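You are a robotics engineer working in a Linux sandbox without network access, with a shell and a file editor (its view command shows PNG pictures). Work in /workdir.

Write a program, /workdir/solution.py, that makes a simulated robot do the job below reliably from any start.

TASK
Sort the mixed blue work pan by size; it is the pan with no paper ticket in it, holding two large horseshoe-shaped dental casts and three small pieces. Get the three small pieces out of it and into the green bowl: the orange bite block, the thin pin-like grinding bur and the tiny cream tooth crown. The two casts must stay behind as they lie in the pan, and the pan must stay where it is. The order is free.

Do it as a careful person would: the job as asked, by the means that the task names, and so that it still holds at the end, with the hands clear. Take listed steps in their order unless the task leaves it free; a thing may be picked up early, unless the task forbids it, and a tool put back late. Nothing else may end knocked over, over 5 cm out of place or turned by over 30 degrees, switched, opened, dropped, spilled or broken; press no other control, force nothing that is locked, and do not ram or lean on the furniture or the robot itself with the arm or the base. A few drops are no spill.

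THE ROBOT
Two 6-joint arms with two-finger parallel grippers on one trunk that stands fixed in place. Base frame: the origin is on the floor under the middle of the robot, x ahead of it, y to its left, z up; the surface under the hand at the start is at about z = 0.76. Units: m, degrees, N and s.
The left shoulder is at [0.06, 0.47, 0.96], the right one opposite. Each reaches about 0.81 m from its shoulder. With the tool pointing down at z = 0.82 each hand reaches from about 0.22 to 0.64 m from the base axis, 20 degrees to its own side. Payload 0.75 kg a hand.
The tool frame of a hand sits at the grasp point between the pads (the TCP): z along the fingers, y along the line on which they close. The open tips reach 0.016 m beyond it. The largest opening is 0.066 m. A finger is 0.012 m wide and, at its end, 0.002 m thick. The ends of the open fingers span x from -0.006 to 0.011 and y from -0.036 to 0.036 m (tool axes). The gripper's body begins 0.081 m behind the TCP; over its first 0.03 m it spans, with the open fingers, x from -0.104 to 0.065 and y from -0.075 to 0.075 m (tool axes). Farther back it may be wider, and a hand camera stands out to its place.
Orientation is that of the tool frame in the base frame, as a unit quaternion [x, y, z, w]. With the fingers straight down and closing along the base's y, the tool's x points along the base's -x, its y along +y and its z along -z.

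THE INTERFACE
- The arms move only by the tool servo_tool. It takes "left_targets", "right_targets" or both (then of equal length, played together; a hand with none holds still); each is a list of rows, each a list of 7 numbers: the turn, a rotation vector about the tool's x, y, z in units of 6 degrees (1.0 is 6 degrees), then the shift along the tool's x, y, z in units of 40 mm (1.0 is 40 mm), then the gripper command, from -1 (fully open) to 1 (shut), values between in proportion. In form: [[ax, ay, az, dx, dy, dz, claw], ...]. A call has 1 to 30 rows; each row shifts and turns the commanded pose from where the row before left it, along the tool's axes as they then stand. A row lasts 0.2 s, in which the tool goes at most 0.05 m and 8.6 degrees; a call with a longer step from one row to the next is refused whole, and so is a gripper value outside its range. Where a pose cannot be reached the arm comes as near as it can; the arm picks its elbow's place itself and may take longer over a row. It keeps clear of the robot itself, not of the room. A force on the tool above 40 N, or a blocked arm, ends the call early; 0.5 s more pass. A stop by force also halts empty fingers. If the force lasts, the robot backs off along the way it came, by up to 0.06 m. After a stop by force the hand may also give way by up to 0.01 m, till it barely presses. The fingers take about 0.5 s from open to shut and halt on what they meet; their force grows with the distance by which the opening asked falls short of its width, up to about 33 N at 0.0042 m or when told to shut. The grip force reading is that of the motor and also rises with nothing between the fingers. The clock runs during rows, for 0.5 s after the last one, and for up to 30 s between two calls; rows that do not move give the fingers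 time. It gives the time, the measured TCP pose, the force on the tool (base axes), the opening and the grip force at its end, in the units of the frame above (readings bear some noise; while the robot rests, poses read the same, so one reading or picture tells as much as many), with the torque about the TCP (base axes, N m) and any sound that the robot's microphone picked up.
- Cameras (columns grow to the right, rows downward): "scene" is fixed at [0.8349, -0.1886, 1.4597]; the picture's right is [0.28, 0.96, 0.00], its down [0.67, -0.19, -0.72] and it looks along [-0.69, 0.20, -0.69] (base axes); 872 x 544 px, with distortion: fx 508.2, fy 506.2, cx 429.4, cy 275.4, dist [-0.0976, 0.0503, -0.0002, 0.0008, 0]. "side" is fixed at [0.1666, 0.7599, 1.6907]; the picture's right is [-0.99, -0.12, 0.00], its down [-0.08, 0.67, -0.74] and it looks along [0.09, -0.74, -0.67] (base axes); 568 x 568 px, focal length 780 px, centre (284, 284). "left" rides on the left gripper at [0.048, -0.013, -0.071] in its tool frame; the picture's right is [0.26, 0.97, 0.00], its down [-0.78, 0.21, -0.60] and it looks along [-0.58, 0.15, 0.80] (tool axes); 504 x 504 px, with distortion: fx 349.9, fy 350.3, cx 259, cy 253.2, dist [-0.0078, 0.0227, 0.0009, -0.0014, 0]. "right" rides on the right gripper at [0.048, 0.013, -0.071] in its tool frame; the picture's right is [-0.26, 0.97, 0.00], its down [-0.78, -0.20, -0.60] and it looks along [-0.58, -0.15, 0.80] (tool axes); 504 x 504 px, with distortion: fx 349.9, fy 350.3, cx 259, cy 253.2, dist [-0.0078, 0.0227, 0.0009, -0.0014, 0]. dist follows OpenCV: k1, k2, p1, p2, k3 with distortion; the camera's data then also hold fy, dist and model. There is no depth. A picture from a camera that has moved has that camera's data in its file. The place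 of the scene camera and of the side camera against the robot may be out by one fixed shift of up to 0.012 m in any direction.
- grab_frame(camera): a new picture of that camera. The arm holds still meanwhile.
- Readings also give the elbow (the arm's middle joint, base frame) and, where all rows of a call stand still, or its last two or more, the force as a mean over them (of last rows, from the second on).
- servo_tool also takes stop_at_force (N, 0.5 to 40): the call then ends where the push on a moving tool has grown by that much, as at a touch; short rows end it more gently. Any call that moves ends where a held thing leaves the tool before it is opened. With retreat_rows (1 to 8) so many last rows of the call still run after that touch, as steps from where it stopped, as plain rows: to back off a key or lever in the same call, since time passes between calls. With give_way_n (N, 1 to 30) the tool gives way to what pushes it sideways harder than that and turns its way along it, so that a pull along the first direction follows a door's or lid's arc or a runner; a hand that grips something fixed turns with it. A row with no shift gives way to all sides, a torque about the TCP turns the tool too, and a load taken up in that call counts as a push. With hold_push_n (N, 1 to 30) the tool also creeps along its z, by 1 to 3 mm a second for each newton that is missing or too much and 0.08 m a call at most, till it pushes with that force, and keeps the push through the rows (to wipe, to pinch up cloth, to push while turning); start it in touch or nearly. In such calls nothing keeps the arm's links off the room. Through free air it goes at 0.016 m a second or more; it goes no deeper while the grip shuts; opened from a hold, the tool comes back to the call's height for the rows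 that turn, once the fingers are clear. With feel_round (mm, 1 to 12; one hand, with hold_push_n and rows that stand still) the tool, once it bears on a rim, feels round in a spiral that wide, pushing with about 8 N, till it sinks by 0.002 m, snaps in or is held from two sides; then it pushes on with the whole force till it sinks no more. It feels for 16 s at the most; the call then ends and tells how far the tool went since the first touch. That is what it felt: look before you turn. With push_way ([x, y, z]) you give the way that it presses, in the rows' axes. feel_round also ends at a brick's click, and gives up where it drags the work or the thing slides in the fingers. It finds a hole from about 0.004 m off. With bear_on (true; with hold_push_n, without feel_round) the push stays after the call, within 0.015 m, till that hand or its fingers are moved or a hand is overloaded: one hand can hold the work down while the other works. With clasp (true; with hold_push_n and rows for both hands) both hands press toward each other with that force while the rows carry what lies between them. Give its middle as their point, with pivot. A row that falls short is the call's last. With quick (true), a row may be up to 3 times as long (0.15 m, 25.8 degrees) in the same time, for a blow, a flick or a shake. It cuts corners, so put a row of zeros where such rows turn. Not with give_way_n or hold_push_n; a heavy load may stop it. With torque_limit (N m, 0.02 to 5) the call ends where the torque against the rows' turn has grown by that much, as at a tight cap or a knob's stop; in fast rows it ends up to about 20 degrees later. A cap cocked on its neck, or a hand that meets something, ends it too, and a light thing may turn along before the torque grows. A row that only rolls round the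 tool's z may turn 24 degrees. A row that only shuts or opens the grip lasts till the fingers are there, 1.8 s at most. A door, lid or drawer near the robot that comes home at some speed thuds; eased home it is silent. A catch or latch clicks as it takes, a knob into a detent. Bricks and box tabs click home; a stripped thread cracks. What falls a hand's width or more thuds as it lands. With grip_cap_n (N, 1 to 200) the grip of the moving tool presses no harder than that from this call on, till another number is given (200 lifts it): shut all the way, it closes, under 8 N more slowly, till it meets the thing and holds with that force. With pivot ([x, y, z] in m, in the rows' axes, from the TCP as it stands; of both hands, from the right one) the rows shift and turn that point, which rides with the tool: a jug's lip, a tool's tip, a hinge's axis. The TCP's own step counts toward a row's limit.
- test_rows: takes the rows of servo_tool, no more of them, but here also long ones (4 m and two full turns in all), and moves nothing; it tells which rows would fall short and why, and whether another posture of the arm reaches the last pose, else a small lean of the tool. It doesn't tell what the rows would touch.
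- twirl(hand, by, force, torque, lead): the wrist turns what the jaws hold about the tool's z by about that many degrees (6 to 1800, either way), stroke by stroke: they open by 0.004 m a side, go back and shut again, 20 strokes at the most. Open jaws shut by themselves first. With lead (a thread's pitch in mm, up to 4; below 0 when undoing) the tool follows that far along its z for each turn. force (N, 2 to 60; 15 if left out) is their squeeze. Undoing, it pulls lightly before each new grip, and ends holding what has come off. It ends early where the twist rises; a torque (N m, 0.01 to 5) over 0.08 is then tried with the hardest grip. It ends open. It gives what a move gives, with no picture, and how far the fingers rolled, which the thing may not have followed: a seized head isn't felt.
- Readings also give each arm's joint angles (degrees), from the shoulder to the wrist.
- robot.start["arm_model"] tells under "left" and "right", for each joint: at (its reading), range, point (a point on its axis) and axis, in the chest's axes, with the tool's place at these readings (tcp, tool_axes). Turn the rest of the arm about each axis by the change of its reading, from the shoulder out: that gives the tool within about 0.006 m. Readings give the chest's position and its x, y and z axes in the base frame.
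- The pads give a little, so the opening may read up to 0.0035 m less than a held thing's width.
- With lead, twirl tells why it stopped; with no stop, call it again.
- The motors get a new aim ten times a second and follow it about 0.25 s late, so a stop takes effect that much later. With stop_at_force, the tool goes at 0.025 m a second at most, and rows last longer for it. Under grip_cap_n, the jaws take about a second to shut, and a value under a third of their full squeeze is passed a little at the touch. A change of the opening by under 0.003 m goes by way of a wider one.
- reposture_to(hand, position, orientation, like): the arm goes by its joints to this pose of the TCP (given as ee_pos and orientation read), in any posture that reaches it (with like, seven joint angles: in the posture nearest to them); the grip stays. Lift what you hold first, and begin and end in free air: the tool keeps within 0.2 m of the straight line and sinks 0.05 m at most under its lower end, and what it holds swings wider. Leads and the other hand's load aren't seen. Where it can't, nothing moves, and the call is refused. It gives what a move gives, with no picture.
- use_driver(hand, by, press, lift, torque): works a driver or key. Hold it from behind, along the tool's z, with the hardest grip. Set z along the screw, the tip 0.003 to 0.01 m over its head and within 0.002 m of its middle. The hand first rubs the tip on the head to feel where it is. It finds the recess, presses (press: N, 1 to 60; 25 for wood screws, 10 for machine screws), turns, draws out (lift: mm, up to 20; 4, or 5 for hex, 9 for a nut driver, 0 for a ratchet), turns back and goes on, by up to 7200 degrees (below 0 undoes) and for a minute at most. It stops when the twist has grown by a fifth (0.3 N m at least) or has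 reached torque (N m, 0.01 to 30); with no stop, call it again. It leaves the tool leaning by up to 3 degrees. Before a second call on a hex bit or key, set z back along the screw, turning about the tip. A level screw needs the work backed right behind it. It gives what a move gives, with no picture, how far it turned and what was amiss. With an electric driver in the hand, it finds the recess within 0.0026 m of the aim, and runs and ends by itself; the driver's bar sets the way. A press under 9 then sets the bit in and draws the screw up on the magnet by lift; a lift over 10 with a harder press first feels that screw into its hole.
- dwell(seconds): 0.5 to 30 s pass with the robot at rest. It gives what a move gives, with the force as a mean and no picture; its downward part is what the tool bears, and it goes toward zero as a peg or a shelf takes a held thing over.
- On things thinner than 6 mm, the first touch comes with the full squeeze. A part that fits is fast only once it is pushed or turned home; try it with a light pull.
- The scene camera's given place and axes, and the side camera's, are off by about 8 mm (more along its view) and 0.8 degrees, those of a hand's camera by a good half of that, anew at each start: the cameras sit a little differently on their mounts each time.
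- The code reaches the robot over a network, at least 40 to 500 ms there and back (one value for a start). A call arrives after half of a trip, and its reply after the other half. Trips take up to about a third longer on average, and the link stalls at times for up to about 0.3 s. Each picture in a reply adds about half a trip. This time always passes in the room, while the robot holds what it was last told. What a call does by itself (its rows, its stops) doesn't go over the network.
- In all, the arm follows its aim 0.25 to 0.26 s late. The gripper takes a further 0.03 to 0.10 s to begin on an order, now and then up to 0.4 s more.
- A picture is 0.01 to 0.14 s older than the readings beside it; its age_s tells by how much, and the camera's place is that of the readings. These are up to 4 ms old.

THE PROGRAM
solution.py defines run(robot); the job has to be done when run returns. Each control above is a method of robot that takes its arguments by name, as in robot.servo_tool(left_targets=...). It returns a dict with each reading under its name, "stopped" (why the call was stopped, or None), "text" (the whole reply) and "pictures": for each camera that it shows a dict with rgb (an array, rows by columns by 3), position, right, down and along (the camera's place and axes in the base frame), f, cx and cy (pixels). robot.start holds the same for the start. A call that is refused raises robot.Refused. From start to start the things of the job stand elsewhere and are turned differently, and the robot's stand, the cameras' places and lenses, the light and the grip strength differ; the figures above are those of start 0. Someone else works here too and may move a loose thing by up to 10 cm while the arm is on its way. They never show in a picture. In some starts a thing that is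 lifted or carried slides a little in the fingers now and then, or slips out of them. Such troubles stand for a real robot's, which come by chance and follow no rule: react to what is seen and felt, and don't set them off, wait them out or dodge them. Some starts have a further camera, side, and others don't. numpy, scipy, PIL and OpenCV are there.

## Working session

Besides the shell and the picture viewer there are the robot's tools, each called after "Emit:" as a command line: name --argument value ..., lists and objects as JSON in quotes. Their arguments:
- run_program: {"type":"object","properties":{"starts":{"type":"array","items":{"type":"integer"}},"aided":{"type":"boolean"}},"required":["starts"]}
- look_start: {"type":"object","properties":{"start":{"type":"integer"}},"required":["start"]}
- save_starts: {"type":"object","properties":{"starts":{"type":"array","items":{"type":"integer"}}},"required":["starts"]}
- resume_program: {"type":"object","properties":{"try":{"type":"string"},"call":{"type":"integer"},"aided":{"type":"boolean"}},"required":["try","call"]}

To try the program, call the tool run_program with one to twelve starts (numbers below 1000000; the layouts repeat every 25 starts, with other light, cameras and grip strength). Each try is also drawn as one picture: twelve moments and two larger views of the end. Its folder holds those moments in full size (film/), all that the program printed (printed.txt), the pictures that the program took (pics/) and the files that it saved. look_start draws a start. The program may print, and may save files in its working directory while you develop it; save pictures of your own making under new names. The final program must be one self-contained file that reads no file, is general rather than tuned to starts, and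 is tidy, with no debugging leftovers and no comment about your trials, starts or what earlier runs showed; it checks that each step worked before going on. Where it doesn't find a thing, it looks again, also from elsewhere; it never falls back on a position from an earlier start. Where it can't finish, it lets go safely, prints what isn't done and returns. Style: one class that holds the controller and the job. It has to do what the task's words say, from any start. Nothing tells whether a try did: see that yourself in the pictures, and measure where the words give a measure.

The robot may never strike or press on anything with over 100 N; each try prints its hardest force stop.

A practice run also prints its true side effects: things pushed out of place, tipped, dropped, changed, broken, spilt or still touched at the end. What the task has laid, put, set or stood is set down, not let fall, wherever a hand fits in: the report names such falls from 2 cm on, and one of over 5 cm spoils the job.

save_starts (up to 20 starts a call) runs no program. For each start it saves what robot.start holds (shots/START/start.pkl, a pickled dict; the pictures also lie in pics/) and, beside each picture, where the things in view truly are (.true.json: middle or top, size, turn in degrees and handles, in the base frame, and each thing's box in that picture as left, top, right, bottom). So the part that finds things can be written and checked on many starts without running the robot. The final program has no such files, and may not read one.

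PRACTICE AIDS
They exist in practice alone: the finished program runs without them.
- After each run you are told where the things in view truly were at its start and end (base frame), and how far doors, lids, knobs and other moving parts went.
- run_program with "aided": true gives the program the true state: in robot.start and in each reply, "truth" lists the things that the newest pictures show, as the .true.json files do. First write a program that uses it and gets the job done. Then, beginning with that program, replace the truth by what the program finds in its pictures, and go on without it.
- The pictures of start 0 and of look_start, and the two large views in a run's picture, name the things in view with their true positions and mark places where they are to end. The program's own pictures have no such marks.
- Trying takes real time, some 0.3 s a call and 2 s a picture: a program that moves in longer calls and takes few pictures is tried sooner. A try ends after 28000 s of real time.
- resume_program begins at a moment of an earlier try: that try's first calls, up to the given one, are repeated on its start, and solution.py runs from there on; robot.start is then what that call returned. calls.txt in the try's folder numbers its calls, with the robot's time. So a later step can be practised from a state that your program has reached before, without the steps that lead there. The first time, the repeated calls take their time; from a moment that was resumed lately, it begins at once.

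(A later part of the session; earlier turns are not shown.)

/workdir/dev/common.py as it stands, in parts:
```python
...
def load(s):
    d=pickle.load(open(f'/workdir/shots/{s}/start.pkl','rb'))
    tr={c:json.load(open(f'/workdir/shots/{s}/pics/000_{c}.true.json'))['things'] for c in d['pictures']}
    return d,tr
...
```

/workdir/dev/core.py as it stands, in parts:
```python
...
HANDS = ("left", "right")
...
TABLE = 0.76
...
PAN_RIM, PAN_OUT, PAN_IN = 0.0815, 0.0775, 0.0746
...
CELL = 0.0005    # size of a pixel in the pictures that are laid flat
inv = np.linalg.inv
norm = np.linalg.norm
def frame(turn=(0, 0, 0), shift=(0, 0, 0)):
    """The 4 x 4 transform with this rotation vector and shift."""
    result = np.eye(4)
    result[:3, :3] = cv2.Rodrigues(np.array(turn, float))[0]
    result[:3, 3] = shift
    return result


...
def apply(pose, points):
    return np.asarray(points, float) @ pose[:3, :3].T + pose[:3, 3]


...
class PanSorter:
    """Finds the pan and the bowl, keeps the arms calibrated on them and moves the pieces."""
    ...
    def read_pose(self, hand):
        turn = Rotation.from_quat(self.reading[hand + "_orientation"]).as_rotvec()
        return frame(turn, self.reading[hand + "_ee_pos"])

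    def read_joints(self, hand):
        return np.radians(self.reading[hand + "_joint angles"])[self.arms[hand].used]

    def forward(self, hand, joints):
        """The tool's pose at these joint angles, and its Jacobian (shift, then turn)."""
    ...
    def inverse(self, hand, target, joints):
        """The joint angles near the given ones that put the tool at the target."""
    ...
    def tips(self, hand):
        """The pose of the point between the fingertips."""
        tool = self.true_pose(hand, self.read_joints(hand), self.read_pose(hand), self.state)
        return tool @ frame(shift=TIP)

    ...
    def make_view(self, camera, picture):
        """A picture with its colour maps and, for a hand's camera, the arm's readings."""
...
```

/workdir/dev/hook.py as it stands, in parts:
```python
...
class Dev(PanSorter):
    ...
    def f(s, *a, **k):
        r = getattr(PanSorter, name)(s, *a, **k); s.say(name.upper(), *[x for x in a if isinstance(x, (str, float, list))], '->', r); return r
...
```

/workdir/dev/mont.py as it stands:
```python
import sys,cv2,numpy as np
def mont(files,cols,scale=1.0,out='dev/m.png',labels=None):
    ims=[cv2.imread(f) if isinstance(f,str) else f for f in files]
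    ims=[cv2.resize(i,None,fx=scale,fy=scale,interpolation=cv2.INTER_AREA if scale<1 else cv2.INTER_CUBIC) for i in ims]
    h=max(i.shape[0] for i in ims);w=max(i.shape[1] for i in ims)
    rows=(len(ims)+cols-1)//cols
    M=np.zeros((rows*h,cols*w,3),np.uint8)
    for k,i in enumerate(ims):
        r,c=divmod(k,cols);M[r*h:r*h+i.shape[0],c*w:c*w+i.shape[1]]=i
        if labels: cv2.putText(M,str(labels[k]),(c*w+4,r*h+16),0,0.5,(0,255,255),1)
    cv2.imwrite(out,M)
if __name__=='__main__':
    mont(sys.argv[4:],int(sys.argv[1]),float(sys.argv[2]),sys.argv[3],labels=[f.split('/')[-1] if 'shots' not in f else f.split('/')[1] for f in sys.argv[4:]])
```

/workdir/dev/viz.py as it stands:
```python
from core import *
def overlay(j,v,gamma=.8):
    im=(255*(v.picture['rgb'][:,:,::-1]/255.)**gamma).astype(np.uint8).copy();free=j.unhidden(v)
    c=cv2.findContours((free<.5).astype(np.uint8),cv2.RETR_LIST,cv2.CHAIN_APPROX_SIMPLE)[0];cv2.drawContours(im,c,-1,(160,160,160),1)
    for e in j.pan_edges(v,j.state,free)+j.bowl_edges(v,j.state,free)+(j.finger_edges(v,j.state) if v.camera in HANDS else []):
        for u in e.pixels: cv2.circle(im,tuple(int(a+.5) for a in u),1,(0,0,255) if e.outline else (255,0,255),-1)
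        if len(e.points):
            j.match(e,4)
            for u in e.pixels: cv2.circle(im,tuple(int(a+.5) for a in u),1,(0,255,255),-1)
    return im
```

View /workdir/dev/m1.png

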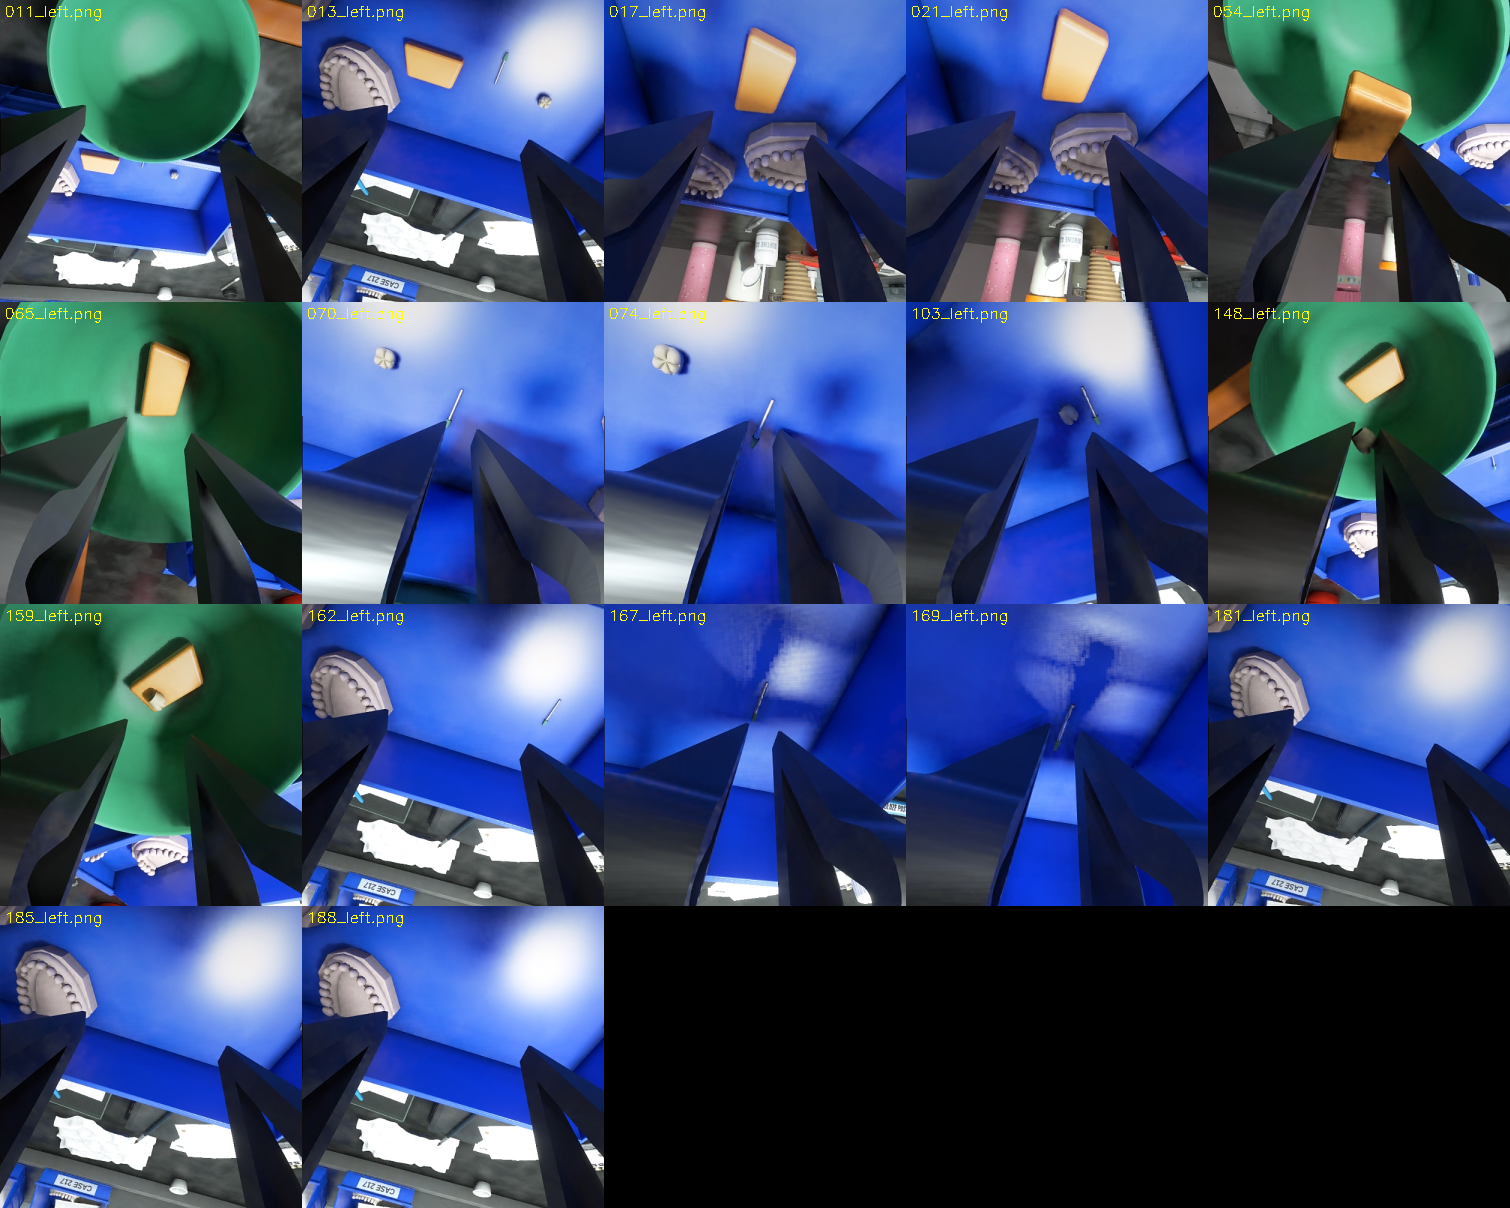

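```bash
cd /workdir; python - <<'EOF'
import pickle,numpy as np
d=pickle.load(open('runs/006_start5/log.pkl','rb'))
for i in list(range(60,71))+list(range(142,153)):
    e=d['log'][i-1]; o=e['o']
    t={x['name']:x for x in o.get('truth') or []}
    b=t.get('grinding bur'); p=t.get('blue work pan')
    print(i,e['call'],e['stack'][-3:],o.get('time_s'),b and (b['centre'],b['yaw'],b['size']),p and p['centre'],o.get('left_grip_width'),o.get('left_grip_force'),o.get('left_ft_force'))
print(d['log'][67]['o']['text'])
EOF
sed -n '/^140/,/^151/p' runs/006_start5/trace.txt | cut -c1-150
```

```text
60 grab_frame ['look', 'look', 'grab'] None ([0.442, 0.045, 0.764], -90.0, [0.004, 0.003, 0.027]) [0.455, -0.01, 0.797] None None None
61 servo_tool ['move', 'move', 'send'] 93.0 ([0.442, 0.045, 0.764], -90.0, [0.004, 0.003, 0.027]) [0.455, -0.01, 0.797] 0.0142 0.1 [0.5, -0.4, 4.8]
62 servo_tool ['move', 'move', 'send'] 94.2 ([0.442, 0.045, 0.764], -90.0, [0.004, 0.003, 0.027]) [0.455, -0.01, 0.797] 0.0142 0.1 [8.6, -9.4, -7.5]
63 servo_tool ['move', 'move', 'send'] 95.4 ([0.442, 0.045, 0.764], -90.0, [0.004, 0.003, 0.027]) [0.455, -0.01, 0.797] 0.0142 0.2 [6.7, -6.8, -8.0]
64 servo_tool ['move', 'move', 'send'] 96.8 ([0.442, 0.045, 0.764], -90.0, [0.004, 0.003, 0.027]) [0.455, -0.01, 0.797] 0.0142 0.2 [-17.5, 21.3, 2.3]
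65 servo_tool ['move', 'move', 'send'] 98.0 ([0.442, 0.045, 0.764], -90.0, [0.004, 0.003, 0.027]) [0.455, -0.01, 0.797] 0.0142 0.0 [-6.5, 8.5, 3.5]
66 servo_tool ['move', 'move', 'send'] 99.0 ([0.442, 0.045, 0.764], -90.0, [0.004, 0.003, 0.027]) [0.455, -0.01, 0.797] 0.0142 0.1 [-7.6, 9.3, 4.4]
67 servo_tool ['move', 'move', 'send'] 100.0 ([0.442, 0.045, 0.764], -90.0, [0.004, 0.003, 0.027]) [0.455, -0.01, 0.797] 0.0142 0.0 [-6.0, 7.3, 4.9]
68 servo_tool ['pick', 'grip', 'send'] 101.7 ([0.442, 0.045, 0.764], -90.0, [0.004, 0.003, 0.027]) [0.455, -0.01, 0.797] 0.0 24.5 [-18.0, 20.7, 2.5]
69 servo_tool ['transfer', 'grip', 'send'] 103.1 ([0.458, 0.107, 0.764], -93.0, [0.004, 0.003, 0.027]) [0.455, -0.01, 0.797] 0.0141 0.1 [-4.7, 6.0, 3.8]
70 servo_tool ['move', 'move', 'send'] 106.3 ([0.458, 0.107, 0.764], -93.0, [0.004, 0.003, 0.027]) [0.455, -0.01, 0.797] 0.0251 0.0 [21.8, -23.7, -0.4]
142 grab_frame ['look', 'look', 'grab'] None ([0.455, 0.104, 0.764], -93.0, [0.004, 0.003, 0.027]) [0.455, -0.01, 0.797] None None None
143 servo_tool ['move', 'move', 'send'] 204.3 ([0.455, 0.104, 0.764], -93.0, [0.004, 0.003, 0.027]) [0.455, -0.01, 0.797] 0.0138 0.2 [-13.4, 10.8, 4.1]
144 servo_tool ['move', 'move', 'send'] 205.5 ([0.455, 0.104, 0.764], -93.0, [0.004, 0.003, 0.027]) [0.455, -0.01, 0.797] 0.0139 0.4 [-6.8, 6.2, 4.1]
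145 servo_tool ['move', 'move', 'send'] 206.7 ([0.455, 0.104, 0.764], -93.0, [0.004, 0.003, 0.027]) [0.455, -0.01, 0.797] 0.0138 0.0 [2.6, -1.7, -7.0]
146 servo_tool ['move', 'move', 'send'] 208.1 ([0.455, 0.104, 0.764], -93.0, [0.004, 0.003, 0.027]) [0.455, -0.01, 0.797] 0.0138 0.1 [21.0, -18.5, -5.9]
147 servo_tool ['move', 'move', 'send'] 209.1 ([0.455, 0.104, 0.764], -93.0, [0.004, 0.003, 0.027]) [0.455, -0.01, 0.797] 0.0138 0.0 [22.0, -18.6, -5.0]
148 servo_tool ['move', 'move', 'send'] 210.1 ([0.455, 0.104, 0.764], -93.0, [0.004, 0.003, 0.027]) [0.455, -0.01, 0.797] 0.0138 0.1 [21.0, -17.6, -3.8]
149 servo_tool ['pick', 'grip', 'send'] 211.9 ([0.446, 0.145, 0.764], 105.0, [0.004, 0.003, 0.027]) [0.455, -0.01, 0.797] 0.0 26.1 [12.3, -11.3, -6.5]
150 servo_tool ['transfer', 'grip', 'send'] 213.2 ([0.446, 0.145, 0.764], 105.0, [0.004, 0.003, 0.027]) [0.455, -0.01, 0.797] 0.0139 0.0 [-6.6, 6.6, -5.7]
151 servo_tool ['move', 'move', 'send'] 216.5 ([0.446, 0.152, 0.764], 105.0, [0.004, 0.003, 0.027]) [0.455, -0.001, 0.797] 0.0657 0.0 [-0.4, 0.8, -7.5]
152 servo_tool ['move', 'move', 'send'] 217.7 ([0.446, 0.152, 0.764], 105.0, [0.004, 0.003, 0.027]) [0.455, -0.001, 0.797] 0.0657 0.0 [20.6, -22.9, -2.6]
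time_s: 101.7
left_ee_pos: [0.4384, 0.0472, 0.7817]
left_orientation: [0.996, 0.085, 0.018, -0.003]
left_ft_force: [-18.0, 20.7, 2.5]
left_mean force: [-16.62, 19.42, 3.01]
left_wrist_torque: [-0.25, -0.23, 0.02]
left_grip_width: 0.0
left_grip_force: 24.5
left_joint angles: [48.9, 55.5, 0.0, 53.9, -2.1, 69.7, -120.8]
left_elbow: [0.244, 0.2596, 1.0813]
right_ee_pos: [0.2117, -0.3407, 0.9392]
right_orientation: [0.002, 1.0, 0.011, 0.008]
right_ft_force: [0.7, 0.4, -0.9]
right_mean force: [0.86, 0.71, -0.31]
right_wrist_torque: [-0.02, -0.01, -0.03]
right_grip_width: 0.066
right_grip_force: 0.1
right_joint angles: [40.0, -27.0, 0.0, 139.6, 0.5, 65.9, 40.0]
right_elbow: [-0.0036, -0.5222, 1.2543]
left joints allow a turn about the tool's z of: [50.0, -290.0]
chest position: [0.0001, 0.0, 0.9599]
chest axes: [[1.0, 0.0, 0.0], [0.0, 1.0, 0.0], [0.0, 0.0, 1.0]]
140 200.1   look {'pan': (9, 9), 'bowl': (0, 0)}
140 200.1   sight bur True [ -2.8 113.4] err [-2.8 -0.6]
141 202.5   mv l pick/line_up/go z13.4 err [ 0.9 -0.4  1.9] rot0.3 F [ 4 -4  5] w 0.0138
142 202.5   look {'pan': (0, 0), 'bowl': (0, 0)}
142 202.5   sight bur False False err False
142 202.5 TRUTH USED bur
143 204.3   mv l pick/go z10.0 err [ 2.2 -2.0  2.5] rot0.6 F [-13  11   4] w 0.0138
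144 205.5   mv l pick/go z4.4 err [-1.4  1.5 -3.1] rot0.5 F [-7  6  4] w 0.0139
145 206.7   mv l pick/go z9.9 err [ 2.6 -2.2  2.4] rot0.3 F [ 3 -2 -7] w 0.0138
146 208.1   mv l pick/go z6.9 err [-0.2 -0.3 -0.5] rot0.4 F [ 21 -18  -6] w 0.0138
147 209.1   mv l pick/lower z6.8 err [-0.1 -0.1  1.4] rot0.2 F [ 22 -19  -5] w 0.0138
148 210.1   mv l pick/lower z6.7 err [ 0.4 -0.5  1.4] rot0.3 F [ 21 -18  -4] w 0.0138
148 210.1 LOWER left 0.7554710236061865 -> True
149 211.9 GRIP left -> (0.0, 26.1)
149 211.9 PICK bur left -> False
150 213.2 GRIP left 0.014 -> (0.0139, 0.0)
151 216.5   mv l search_pan/fly_to/rise/go z103.9 err [ 3.1  1.4 -1.1] rot0.3 F [ 0  1 -8] w 0.0657
```

```bash
cd /workdir; export OMP_NUM_THREADS=1; cat > dev/rep.py <<'EOF'
import pickle,sys,numpy as np,cv2,importlib
sys.path.insert(0,'/workdir/dev')
import core
from core import *
def dec(P): return {c:dict(p,rgb=cv2.imdecode(p['rgb'],1)) for c,p in P.items()}
def load(run):
    d=pickle.load(open(f'/workdir/runs/{run}/log.pkl','rb')); st=dict(d['start'],pictures=dec(d['start']['pictures']))
    return PanSorter(SimpleNamespace(start=st,Refused=RuntimeError)),d['log']
def joints_log(run):
    j,log=load(run); cmd={h:j.read_pose(h) for h in HANDS}; prev={h:j.read_joints(h) for h in HANDS}; pc=dict(prev); out=[]
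    for i,e in enumerate(log):
        if e['call']!='servo_tool': continue
        h='left' if 'left_targets' in e['kw'] else 'right'; j.reading=e['o']; j.state=e['state']
        for r in e['kw'][h+'_targets']: cmd[h]=cmd[h]@frame(np.radians(6*np.array(r[:3])),.04*np.array(r[3:6]))
        q0=j.read_joints(h); q=j.inverse(h,j.read_pose(h),q0); qc=j.inverse(h,cmd[h],q); J=j.forward(h,q)[1]
        tau=J.T@np.r_[e['o'][h+'_ft_force'],e['o'][h+'_wrist_torque']]
        out.append(dict(i=i+1,h=h,q=q,q0=q0,lag=qc-q,lag0=qc-q0,dq=q-prev[h],dc=qc-pc[h],tau=tau,J=J,stack=e['stack'],tips=j.tips(h),n=len(e['kw'][h+'_targets']),o=e['o'],e=e)); prev[h]=q; pc[h]=qc
    return out
EOF
python - <<'EOF'
import sys; sys.path.insert(0,'dev')
from rep import *
np.set_printoptions(precision=2,suppress=True,linewidth=220,floatmode='fixed',sign=' ')
for r in joints_log('006_start5'):
    if 55<r['i']<70 or 140<r['i']<151: print(r['i'],'dc',np.degrees(r['dc'][[0,1,2,4]]),'dq',np.degrees(r['dq'][[0,1,2,4]]),'lag',np.degrees(r['lag'][[0,1,2,4]]),'tau',r['tau'][[0,1,2,4]],'tip',r['tips'][:3,3]*1e3)
print(r['J'][2])
EOF
```

```text
56 dc [-1.25  7.55 -2.63  2.53] dq [-1.36  8.31 -4.11  3.21] lag [-0.18 -0.06  0.90 -0.71] tau [-0.07  2.22  5.74  4.51] tip [ 450.92   45.34  803.05]
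58 dc [ 0.61  1.61  3.03 -4.51] dq [ 0.21  1.34  2.77 -4.60] lag [ 0.21  0.21  1.16 -0.62] tau [-0.48 -4.25 -3.50 -1.10] tip [ 451.29   45.25  777.93]
59 dc [ 0.09  0.29  0.75 -0.61] dq [ 0.23  0.25  0.80 -0.49] lag [ 0.07  0.25  1.11 -0.74] tau [-0.63 -3.71 -2.95 -0.82] tip [ 448.56   47.14  771.51]
61 dc [-0.06  0.32  0.04 -0.56] dq [-0.01  0.52  0.05 -0.26] lag [ 0.03  0.05  1.10 -1.03] tau [-0.10 -2.41 -1.14  0.28] tip [ 447.73   47.84  766.07]
62 dc [-0.19 -2.73  0.02 -0.15] dq [-0.13 -0.03  0.18 -0.34] lag [-0.03 -2.65  0.94 -0.84] tau [-0.10  1.90 -1.76 -2.57] tip [ 448.54   48.09  765.48]
63 dc [ 0.25  0.02 -1.27  0.02] dq [ 0.06 -0.49 -0.06 -0.68] lag [ 0.16 -2.14 -0.27 -0.14] tau [-0.25  3.19 -0.23 -1.55] tip [ 450.84   44.11  770.87]
64 dc [ 0.03  2.71  0.02  0.41] dq [ 0.04  0.09 -0.05  0.17] lag [ 0.15  0.49 -0.20  0.09] tau [-0.70  3.11  7.17  5.08] tip [ 451.02   45.10  770.27]
65 dc [-0.01  0.01 -0.15  0.12] dq [ 0.02  0.08 -0.22  0.21] lag [ 0.11  0.42 -0.13  0.01] tau [-0.42  0.07  2.37  2.30] tip [ 450.71   44.58  770.58]
66 dc [ 0.00  0.14  0.03 -0.17] dq [ 0.10  0.02 -0.05 -0.03] lag [ 0.01  0.54 -0.05 -0.13] tau [-0.29 -0.07  2.65  2.70] tip [ 450.36   43.89  770.67]
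67 dc [ 0.00  0.14  0.03 -0.17] dq [-0.03  0.02  0.03 -0.14] lag [ 0.03  0.66 -0.05 -0.16] tau [-0.25 -0.78  1.76  2.21] tip [ 450.61   43.66  770.38]
68 dc [-0.00  0.00 -0.00  0.00] dq [-0.00  0.52 -0.47  0.36] lag [ 0.04  0.15  0.42 -0.53] tau [-0.24  3.13  7.15  5.13] tip [ 450.36   44.12  767.55]
69 dc [ 0.00 -0.00  0.00 -0.00] dq [ 0.01  0.03 -0.03  0.00] lag [ 0.03  0.12  0.45 -0.53] tau [-0.31 -0.61  1.38  1.70] tip [ 450.36   44.01  767.45]
141 dc [ 0.04  2.77  2.48 -4.33] dq [-0.05  2.44  1.67 -4.19] lag [-0.08  0.80  0.48 -0.44] tau [ 0.28 -3.44 -2.81 -0.69] tip [ 460.58  104.87  773.36]
143 dc [-0.31  0.98 -2.12  0.01] dq [-0.22  0.90 -1.11 -0.12] lag [-0.18  0.88 -0.53 -0.30] tau [ 0.48  1.17  4.60  3.89] tip [ 464.71  103.85  769.98]
144 dc [ 0.24  0.08  1.29  0.52] dq [ 0.02  0.30  0.59  0.16] lag [ 0.03  0.66  0.17  0.06] tau [-0.02 -1.05  1.30  1.41] tip [ 461.14  107.33  764.41]
145 dc [ 0.04 -2.68 -1.47 -0.04] dq [-0.03  0.13 -1.40  0.55] lag [ 0.10 -2.15  0.10 -0.53] tau [-0.26  3.33  1.00 -0.64] tip [ 465.18  103.64  769.88]
146 dc [ 0.07 -0.23  1.71 -0.49] dq [ 0.02 -0.16  0.92 -0.37] lag [ 0.16 -2.22  0.89 -0.65] tau [-0.09 -1.52 -6.86 -5.42] tip [ 462.39  105.52  766.93]
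147 dc [-0.00  0.14  0.03 -0.17] dq [ 0.07  0.00  0.01 -0.02] lag [ 0.08 -2.08  0.90 -0.80] tau [-0.45 -2.03 -7.22 -5.45] tip [ 462.29  105.44  766.83]
148 dc [-0.00  0.14  0.03 -0.17] dq [-0.03 -0.06  0.13 -0.31] lag [ 0.11 -1.88  0.80 -0.66] tau [-0.46 -2.39 -7.07 -5.11] tip [ 462.67  104.96  766.74]
149 dc [-0.00 -0.00  0.00 -0.00] dq [-0.02 -0.08  0.70 -0.62] lag [ 0.13 -1.80  0.10 -0.04] tau [ 0.13  0.59 -3.42 -3.33] tip [ 461.79  106.02  764.20]
150 dc [-0.00  0.00 -0.00  0.00] dq [ 0.02 -0.07 -0.11  0.50] lag [ 0.12 -1.73  0.21 -0.55] tau [-0.26  4.34  4.01  1.38] tip [ 460.94  106.62  765.46]
[-0.00 -0.19 -0.27  0.01  0.00 -0.00]
```

```bash
cd /workdir; sed -n '1,3p;56,64p' runs/006_start5/calls.txt | cut -c1-200; cat > solution.py <<'EOF'
import numpy as np
def run(robot):
    claw = 1 - 2*0.014/0.066
    def show(tag, o):
        t = {x['name']: x['centre'] for x in o.get('truth') or []}
        print(tag, o['time_s'], o['left_ee_pos'], o['left_ft_force'], o['left_grip_width'], o['left_grip_force'], o['stopped'], t.get('grinding bur'), t.get('blue work pan'))
    show('s', robot.start)
    for k in range(3):
        o = robot.servo_tool(left_targets=[[0,0,0,0,0,0,claw]]*8, hold_push_n=1); show('push', o)
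    print([l for l in o['text'].split('\n') if not l.startswith(('left_','right_','chest'))])
    o = robot.servo_tool(left_targets=[[0,0,0,0,0,0,claw]]*3); show('rest', o)
    o = robot.servo_tool(left_targets=[[0,0,0,0,0,0,1]]*5); show('shut', o)
    o = robot.servo_tool(left_targets=[[0,0,0,0,0,-.25,1]]*4); show('lift', o)
EOF
```

```text
1 2.5 s servo_tool
2 5.0 s servo_tool
3 7.2 s servo_tool
56 87.5 s servo_tool
57 87.6 s grab_frame
58 89.9 s servo_tool
59 91.1 s servo_tool
60 91.2 s grab_frame
61 93.0 s servo_tool
62 94.2 s servo_tool
63 95.4 s servo_tool
64 96.8 s servo_tool
```

Emit:
resume_program --try "006_start5" --call 63 --aided true

```text
start 5: the program ran to its end; ended at 106 s after 6 calls; force stops 0; side effects: none; picture: runs/007_start5/film.png
truly, at the start (base frame, m): bite block middle [0.456, -0.01, 0.769], turned -90.0 degrees; green mixing bowl middle [0.312, 0.03, 0.803], turned -90.0 degrees; grinding bur middle [0.442, 0.045, 0.764], turned -90.0 degrees; porcelain crown middle [0.455, 0.09, 0.768], turned -90.0 degrees; dental cast middle [0.425, -0.129, 0.777], turned 61.0 degrees; dental cast middle [0.489, -0.075, 0.777], turned -79.0 degrees; blue work pan middle [0.455, -0.01, 0.797], turned 0.0 degrees; lamp head middle [0.473, 0.19, 1.257], turned to -0.0 degrees (shut 0.0, open 35.0); lamp button middle [0.457, 0.15, 1.302], slid to -0.0 (shut 0.0, open 0.003); paper tissue middle [0.595, -0.092, 0.768]; blue spatula middle [0.608, -0.105, 0.771], turned 26.0 degrees; paper tissue middle [0.62, -0.107, 0.769]; glass slab middle [0.622, -0.098, 0.763], turned -97.0 degrees; locking tweezers leaf middle [0.518, -0.305, 0.768], turned to 4.5 degrees (shut 0.0, open 4.0); stirring stick middle [0.64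, -0.237, 0.82], turned -1.0 degrees; syringe plunger middle [0.518, 0.185, 0.767], slid to -0.0 (shut 0.0, open 0.045)
truly, at the end (base frame, m): bite block middle [0.311, 0.038, 0.773], turned -89.0 degrees; green mixing bowl middle [0.312, 0.03, 0.803], turned -90.0 degrees; grinding bur middle [0.442, 0.045, 0.764], turned -90.0 degrees; porcelain crown middle [0.455, 0.09, 0.768], turned -90.0 degrees; dental cast middle [0.425, -0.129, 0.777], turned 61.0 degrees; dental cast middle [0.489, -0.075, 0.777], turned -79.0 degrees; blue work pan middle [0.455, -0.01, 0.797], turned 0.0 degrees; syringe plunger middle [0.518, 0.185, 0.767], slid to -0.0 (shut 0.0, open 0.045); stain brush middle [0.633, 0.078, 0.783], turned -14.0 degrees; thin glaze brush middle [0.585, 0.165, 0.762], turned -92.0 degrees; paper tissue middle [0.595, -0.092, 0.768]; thinner bottle middle [0.559, 0.222, 0.792], turned -115.0 degrees; lid middle [0.559, 0.222, 0.82], turned -115.0 degrees; blue spatula middle [0.608, -0.105, 0.771], turned 26.0 degrees; palette lid middle [0.646, 0.118, 0.773], turned -93.0 degrees; stain palette middle [0.646, 0.118, 0.766], turned -93.0 degrees
truly, parts that move: lamp head turns from 0 (shut) to 35 (open) degrees: -0 at the start, -0 to -0 on the way, -0 at the end; lamp button slides from 0 (shut) to 3 (open) mm: -0 at the start, -0 to -0 on the way, -0 at the end; locking tweezers leaf turns from 0 (shut) to 4 (open) degrees: 4.5 at the start, 4.5 to 4.5 on the way, 4.5 at the end; syringe plunger slides from 0 (shut) to 45 (open) mm: -0 at the start, -0 to -0 on the way, -0 at the end; ceramic-tipped tweezers leaf turns from 0 (shut) to 4 (open) degrees: 4.5 at the start, 4.5 to 4.5 on the way, 4.5 at the end; powder jar lid turns from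 0 (shut) to 170 (open) degrees: 128 at the start, 128 to 128 on the way, 128 at the end
s 94.9 [0.4384, 0.0481, 0.7842] [-0.9, 2.3, -8.3] 0.0143 0.2 None [0.442, 0.045, 0.764] [0.455, -0.01, 0.797]
push 97.1 [0.4404, 0.0455, 0.786] [0.1, 0.9, -3.7] 0.0143 0.0 None [0.442, 0.045, 0.764] [0.455, -0.01, 0.797]
push 99.2 [0.4425, 0.043, 0.7868] [-8.4, 9.2, 0.2] 0.0143 0.1 None [0.442, 0.045, 0.764] [0.455, -0.01, 0.797]
push 101.4 [0.4446, 0.0407, 0.7875] [-5.3, 5.9, 3.6] 0.0143 0.2 None [0.442, 0.045, 0.764] [0.455, -0.01, 0.797]
['time_s: 101.4', "left joints allow a turn about the tool's z of: [50.0, -290.0]"]
rest 102.6 [0.4447, 0.0406, 0.7873] [-4.5, 5.9, 2.6] 0.0143 0.1 None [0.442, 0.045, 0.764] [0.455, -0.01, 0.797]
shut 104.6 [0.4456, 0.0397, 0.787] [-6.3, 9.1, 1.5] 0.0003 17.2 None [0.442, 0.045, 0.764] [0.455, -0.01, 0.797]
lift 106.0 [0.4389, 0.0461, 0.8016] [3.0, -2.2, -8.0] 0.0003 16.6 None [0.442, 0.045, 0.764] [0.455, -0.01, 0.797]
```

```bash
cd /workdir; export OMP_NUM_THREADS=1; python - <<'EOF'
import sys; sys.path.insert(0,'dev')
from rep import *
runs=['005_start1','006_start0','006_start2','006_start4','006_start5']
W,H=500,260; im=np.full((H*len(runs),W*3,3),255,np.uint8)
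for a,run in enumerate(runs):
    R=joints_log(run)
    for b,k in enumerate((1,2,4)):
        ox,oy=b*W,a*H; f=lambda dq,lag:(int(ox+W/2+np.arcsinh(dq/.3)*45),int(oy+H/2-(lag+(.75 if k==1 else 0))*(55 if k==1 else 80)))
        cv2.rectangle(im,(ox,oy),(ox+W,oy+H),(0,0,0)); 
        for g in (-10,-3,-1,-.3,0,.3,1,3,10): cv2.line(im,(f(g,0)[0],oy),(f(g,0)[0],oy+H),(220,220,220)); cv2.putText(im,str(g),(f(g,0)[0]-8,oy+H-4),0,.35,(0,0,0))
        for g in np.arange(-2.5,1.6,.5): 
            y=f(0,g)[1]
            if oy<y<oy+H: cv2.line(im,(ox,y),(ox+W,y),(220,220,220)); cv2.putText(im,str(g),(ox+2,y),0,.35,(0,0,0))
        cv2.putText(im,f'{run} j{k}',(ox+30,oy+14),0,.45,(0,0,0))
        for r in R[4:]:
            col=(0,0,255) if 'lower' in r['stack'] else (0,160,0) if 'grip' in r['stack'] else (255,0,0)
            cv2.circle(im,f(np.degrees(r['dq'][k]),np.degrees(r['lag'][k])),2,col,-1)
cv2.imwrite('dev/m1.png',im)
EOF
```

```text
(no output)
```

View /workdir/dev/m1.png

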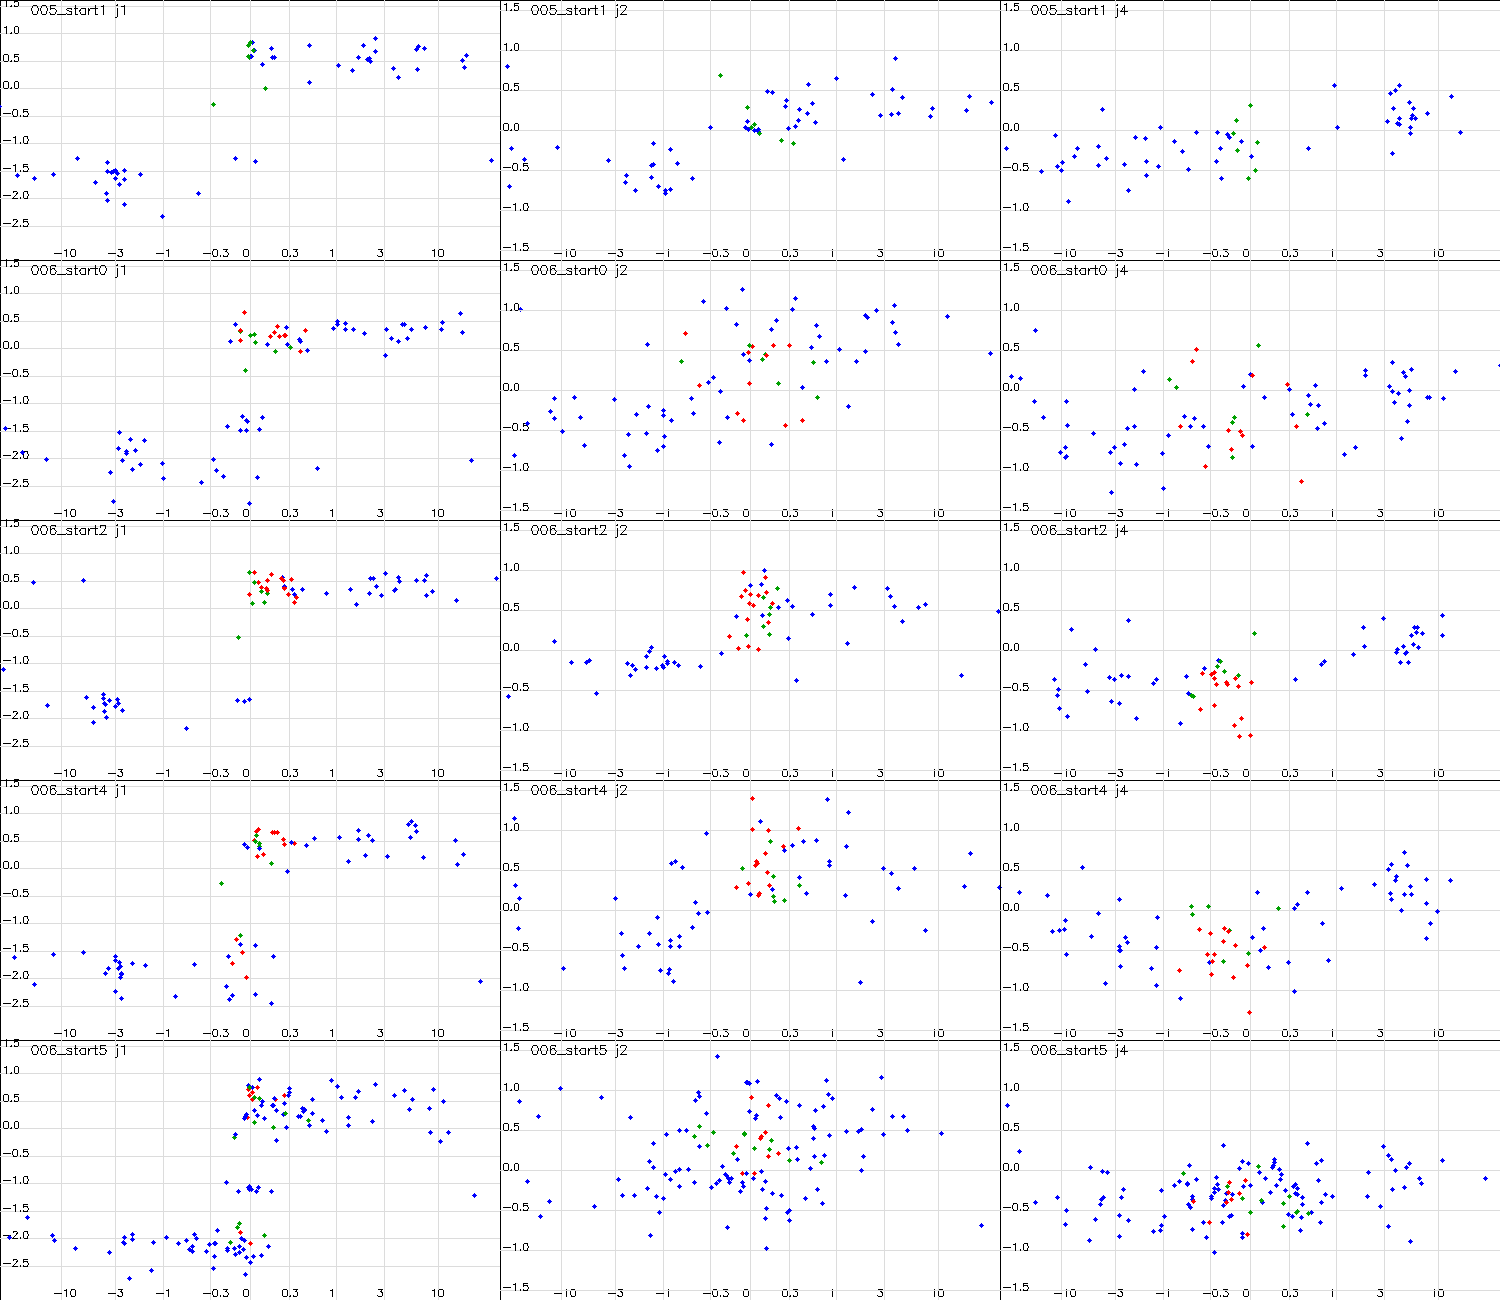

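```bash
cd /workdir; cat > solution.py <<'EOF'
import numpy as np
def run(robot):
    claw = 1 - 2*0.014/0.066
    L=[]
    def show(tag, o):
        q=o['left_joint angles']
        L.append(f"{tag} {o['time_s']} {np.round(np.array(o['left_ee_pos'])*1e3,1)} {o['left_ft_force']} {[q[i] for i in (0,1,3,4,5,6)]}")
    show('s', robot.start)
    show('up', robot.servo_tool(left_targets=[[0,0,0,0,0,-.25,claw]]*5))
    for k in range(3): show('zero', robot.servo_tool(left_targets=[[0,0,0,0,0,0,claw]]*2))
    show('dwell', robot.dwell(seconds=3))
    show('down', robot.servo_tool(left_targets=[[0,0,0,0,0,.15,claw]]*5))
    for k in range(4): show('zero', robot.servo_tool(left_targets=[[0,0,0,0,0,0,claw]]*2))
    for k in range(3): show('dwell', robot.dwell(seconds=2))
    show('shut', robot.servo_tool(left_targets=[[0,0,0,0,0,0,1]]*5, grip_cap_n=200))
    show('open', robot.servo_tool(left_targets=[[0,0,0,0,0,0,claw]]*3, grip_cap_n=200))
    for k in range(22): show('step', robot.servo_tool(left_targets=[[0,0,0,0,0,.025,claw],[0,0,0,0,0,0,claw]]))
    open('out.txt','w').write('\n'.join(L))
EOF
```

```text
(no output)
```

Emit:
resume_program --try "006_start5" --call 63

```text
start 5: the program ran to its end; ended at 141 s after 37 calls; force stops 0; side effects: none; picture: runs/008_start5/film.png
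truly, at the start (base frame, m): bite block middle [0.456, -0.01, 0.769], turned -90.0 degrees; green mixing bowl middle [0.312, 0.03, 0.803], turned -90.0 degrees; grinding bur middle [0.442, 0.045, 0.764], turned -90.0 degrees; porcelain crown middle [0.455, 0.09, 0.768], turned -90.0 degrees; dental cast middle [0.425, -0.129, 0.777], turned 61.0 degrees; dental cast middle [0.489, -0.075, 0.777], turned -79.0 degrees; blue work pan middle [0.455, -0.01, 0.797], turned 0.0 degrees; lamp head middle [0.473, 0.19, 1.257], turned to -0.0 degrees (shut 0.0, open 35.0); lamp button middle [0.457, 0.15, 1.302], slid to -0.0 (shut 0.0, open 0.003); paper tissue middle [0.595, -0.092, 0.768]; blue spatula middle [0.608, -0.105, 0.771], turned 26.0 degrees; paper tissue middle [0.62, -0.107, 0.769]; glass slab middle [0.622, -0.098, 0.763], turned -97.0 degrees; locking tweezers leaf middle [0.518, -0.305, 0.768], turned to 4.5 degrees (shut 0.0, open 4.0); stirring stick middle [0.64, -0.237, 0.82], turned -1.0 degrees; syringe plunger middle [0.518, 0.185, 0.767], slid to -0.0 (shut 0.0, open 0.045)
truly, at the end (base frame, m): bite block middle [0.311, 0.038, 0.773], turned -89.0 degrees; green mixing bowl middle [0.312, 0.03, 0.803], turned -90.0 degrees; grinding bur middle [0.442, 0.045, 0.764], turned -90.0 degrees; porcelain crown middle [0.455, 0.09, 0.768], turned -90.0 degrees; dental cast middle [0.425, -0.129, 0.777], turned 61.0 degrees; dental cast middle [0.489, -0.075, 0.777], turned -79.0 degrees; blue work pan middle [0.455, -0.01, 0.797], turned 0.0 degrees; syringe plunger middle [0.518, 0.185, 0.767], slid to -0.0 (shut 0.0, open 0.045); stain brush middle [0.633, 0.078, 0.783], turned -14.0 degrees; paper tissue middle [0.595, -0.092, 0.768]; thin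 glaze brush middle [0.585, 0.165, 0.762], turned -92.0 degrees; blue spatula middle [0.608, -0.105, 0.771], turned 26.0 degrees; lid middle [0.559, 0.222, 0.82], turned -115.0 degrees; palette lid middle [0.646, 0.118, 0.773], turned -93.0 degrees; thinner bottle middle [0.559, 0.222, 0.792], turned -115.0 degrees; stain palette middle [0.646, 0.118, 0.766], turned -93.0 degrees
truly, parts that move: lamp head turns from 0 (shut) to 35 (open) degrees: -0 at the start, -0 to -0 on the way, -0 at the end; lamp button slides from 0 (shut) to 3 (open) mm: -0 at the start, -0 to -0 on the way, -0 at the end; locking tweezers leaf turns from 0 (shut) to 4 (open) degrees: 4.5 at the start, 4.5 to 4.5 on the way, 4.5 at the end; syringe plunger slides from 0 (shut) to 45 (open) mm: -0 at the start, -0 to -0 on the way, -0 at the end
```

```bash
cd /workdir; cat runs/008_start5/out.txt
```

```text
s 94.9 [438.4  48.1 784.2] [-0.9, 2.3, -8.3] [48.8, 54.9, 54.5, -2.0, 69.4, -120.8]
up 96.5 [438.5  47.9 833.8] [-0.7, 2.2, -9.4] [48.8, 50.9, 52.5, -2.0, 75.2, -120.8]
zero 97.6 [438.6  47.8 834.8] [-0.4, 1.3, -9.7] [48.8, 50.8, 52.4, -2.0, 75.3, -120.8]
zero 98.5 [438.8  47.4 835.5] [6.5, -5.6, -6.7] [48.8, 50.8, 52.4, -2.0, 75.3, -120.8]
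zero 99.5 [438.9  47.2 836. ] [6.1, -5.7, -7.4] [48.8, 50.7, 52.4, -2.0, 75.3, -120.8]
dwell 103.1 [438.9  46.6 837.7] [7.8, -6.9, -6.3] [48.8, 50.6, 52.3, -2.0, 75.3, -120.8]
down 104.7 [444.   40.  834.3] [-3.2, 4.2, 3.9] [48.9, 50.8, 52.7, -2.0, 72.3, -120.8]
zero 105.6 [444.   40.  833.9] [-4.0, 4.3, 3.7] [48.9, 50.8, 52.7, -2.0, 72.2, -120.8]
zero 106.6 [444.1  40.1 833.9] [-4.0, 5.7, 4.3] [48.9, 50.8, 52.7, -2.0, 72.2, -120.8]
zero 107.6 [444.   40.1 833.6] [-3.3, 4.0, 4.2] [48.9, 50.9, 52.7, -2.0, 72.2, -120.8]
zero 108.5 [444.   40.1 833.4] [-4.4, 4.9, 3.8] [48.9, 50.9, 52.7, -2.0, 72.2, -120.8]
dwell 111.1 [443.8  40.3 832.4] [-4.0, 5.0, 3.2] [48.9, 50.9, 52.8, -2.0, 72.2, -120.8]
dwell 113.7 [443.7  40.3 831.9] [-3.4, 5.1, 2.9] [48.9, 51.0, 52.8, -1.9, 72.1, -120.8]
dwell 116.2 [443.6  40.  831.8] [-3.6, 4.8, 3.1] [48.9, 51.0, 52.8, -1.9, 72.1, -120.8]
shut 118.0 [443.5  40.  831.4] [-0.1, 1.3, 3.2] [48.9, 51.0, 52.8, -2.0, 72.1, -120.8]
open 119.4 [443.5  40.  831.1] [0.6, 0.6, 3.5] [48.9, 51.1, 52.8, -2.0, 72.1, -120.8]
step 120.4 [443.4  40.  830.9] [-1.0, 1.6, 2.7] [48.9, 51.1, 52.8, -2.0, 72.1, -120.8]
step 121.3 [443.4  39.9 830.6] [2.2, -1.4, 3.8] [48.9, 51.1, 52.9, -2.0, 72.0, -120.8]
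step 122.3 [443.6  39.5 830.4] [-0.9, 2.2, 4.3] [48.9, 51.1, 52.9, -2.0, 71.8, -120.8]
step 123.4 [444.1  39.2 829.4] [5.2, -4.6, 4.4] [48.9, 51.1, 53.0, -2.0, 71.4, -120.8]
step 124.4 [444.   39.3 829.1] [-0.4, -0.5, 5.2] [48.9, 51.1, 53.1, -2.0, 71.4, -120.8]
step 125.3 [444.1  39.1 829. ] [1.8, -1.5, 5.1] [48.9, 51.2, 53.1, -2.0, 71.3, -120.8]
step 126.3 [444.3  39.  828. ] [1.3, -2.2, 5.4] [48.9, 51.2, 53.1, -2.0, 71.2, -120.8]
step 127.3 [444.3  38.8 826.7] [2.0, -2.8, 5.6] [48.9, 51.3, 53.2, -2.0, 71.0, -120.8]
step 128.3 [444.1  39.1 825.3] [-0.3, 1.0, 4.9] [48.9, 51.5, 53.2, -2.0, 71.0, -120.8]
step 129.2 [444.4  38.7 825. ] [3.9, -4.4, 5.5] [48.9, 51.5, 53.2, -2.0, 70.8, -120.8]
step 130.2 [444.2  39.1 824.7] [2.6, -3.1, 5.1] [48.9, 51.5, 53.3, -2.0, 70.8, -120.8]
step 131.2 [444.2  39.  822.8] [1.8, -0.6, 5.6] [48.9, 51.7, 53.3, -2.0, 70.6, -120.8]
step 132.2 [444.5  38.7 822.4] [4.4, -6.1, 5.8] [48.9, 51.7, 53.4, -2.0, 70.4, -120.8]
step 133.2 [444.3  39.1 820.8] [-2.0, 2.5, 5.3] [48.9, 51.8, 53.4, -2.0, 70.4, -120.8]
step 134.1 [444.   39.2 819.1] [-2.3, 2.2, 4.9] [48.9, 52.0, 53.4, -2.0, 70.4, -120.8]
step 135.1 [444.3  38.9 818.8] [-0.6, -0.2, 5.8] [48.9, 52.0, 53.4, -2.0, 70.3, -120.8]
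step 136.1 [444.   39.2 816.7] [-5.0, 5.6, 3.5] [48.9, 52.2, 53.4, -2.0, 70.2, -120.8]
step 137.1 [444.4  38.7 816.4] [1.1, -0.2, 4.5] [48.9, 52.2, 53.4, -2.0, 70.0, -120.8]
step 138.0 [444.1  39.3 814.4] [-6.3, 6.8, 4.5] [48.9, 52.5, 53.4, -2.0, 70.0, -120.8]
step 139.0 [444.5  38.7 814.2] [0.8, -0.8, 5.2] [48.9, 52.5, 53.5, -2.0, 69.7, -120.8]
step 140.0 [444.6  38.6 813.8] [4.1, -4.0, 4.8] [48.9, 52.5, 53.5, -2.0, 69.6, -120.8]
step 141.0 [444.6  38.5 813.4] [0.8, -0.5, 5.2] [48.9, 52.5, 53.5, -2.0, 69.6, -120.8]
```

```bash
cd /workdir; export OMP_NUM_THREADS=1; cat >> dev/rep.py <<'EOF'
NAMES = {'bite block': 'bite block', 'bur': 'grinding bur', 'crown': 'porcelain crown'}
def views(run):
    """yields (job, index, view, truth spots, entry) for each hand-camera look"""
    j,log=load(run); T={}
    for t in j.robot.start.get('truth') or []: T[t['name']]=t
    for i,e in enumerate(log):
        for t in e['o'].get('truth') or []: T[t['name']]=t
        if 'after' in e:
            h=e['kw']['camera']; j.reading=e['reading']; j.state=e['after']; j.covariance=e['cov']; j.delivered=e['delivered']; j.arms[h].holds=e['holds'][h]
            v=j.make_view(h,dec(e['o']['pictures'])[h]); S={}
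            for thing,nm in (('pan','blue work pan'),('bowl','green mixing bowl')):
                if nm not in T: continue
                P=T[nm]; Tp=frame((0,0,np.radians(P['yaw']) if thing=='pan' else 0),(*P['centre'][:2],TABLE))
                for n,m in NAMES.items():
                    if m in T:
                        p=apply(inv(Tp),T[m]['centre'])
                        if (thing=='pan' and abs(p[0])<PAN_IN and abs(p[1])<.165 and p[2]<.02) or (thing=='bowl' and norm(p[:2])<.05 and p[2]<.04):
                            S[thing,n]=SimpleNamespace(place=p[:2],z=p[2],angle=np.radians(T[m].get('yaw',0)-(P['yaw'] if thing=='pan' else 0)+(90 if n=='bur' else 0)))
            yield j,i+1,v,S,e
def crop(plan,place,r=.03,s=2):
    im=plan.rgb[...,::-1].copy(); im[~plan.shown]=im[~plan.shown]*.4+(0,0,60); c=(place-plan.corner)/CELL; n=int(2*r/CELL)
    return cv2.resize(cv2.getRectSubPix(im.astype(np.uint8),(n,n),(float(c[0]),float(c[1]))),None,fx=s,fy=s)
EOF
python - <<'EOF'
import sys; sys.path.insert(0,'dev')
from rep import *
from viz import overlay
from mont import mont
ims=[];lab=[]
for run,idx in (('006_start0',(18,20,26,46,50,78)),('006_start5',(14,17,23,57,60,142))):
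    for j,i,v,S,e in views(run):
        if i in idx: ims.append(overlay(j,v)); lab.append(f'{run} {i}')
mont(ims,4,.75,'dev/m1.png',lab)
EOF
```

```text
(no output)
```

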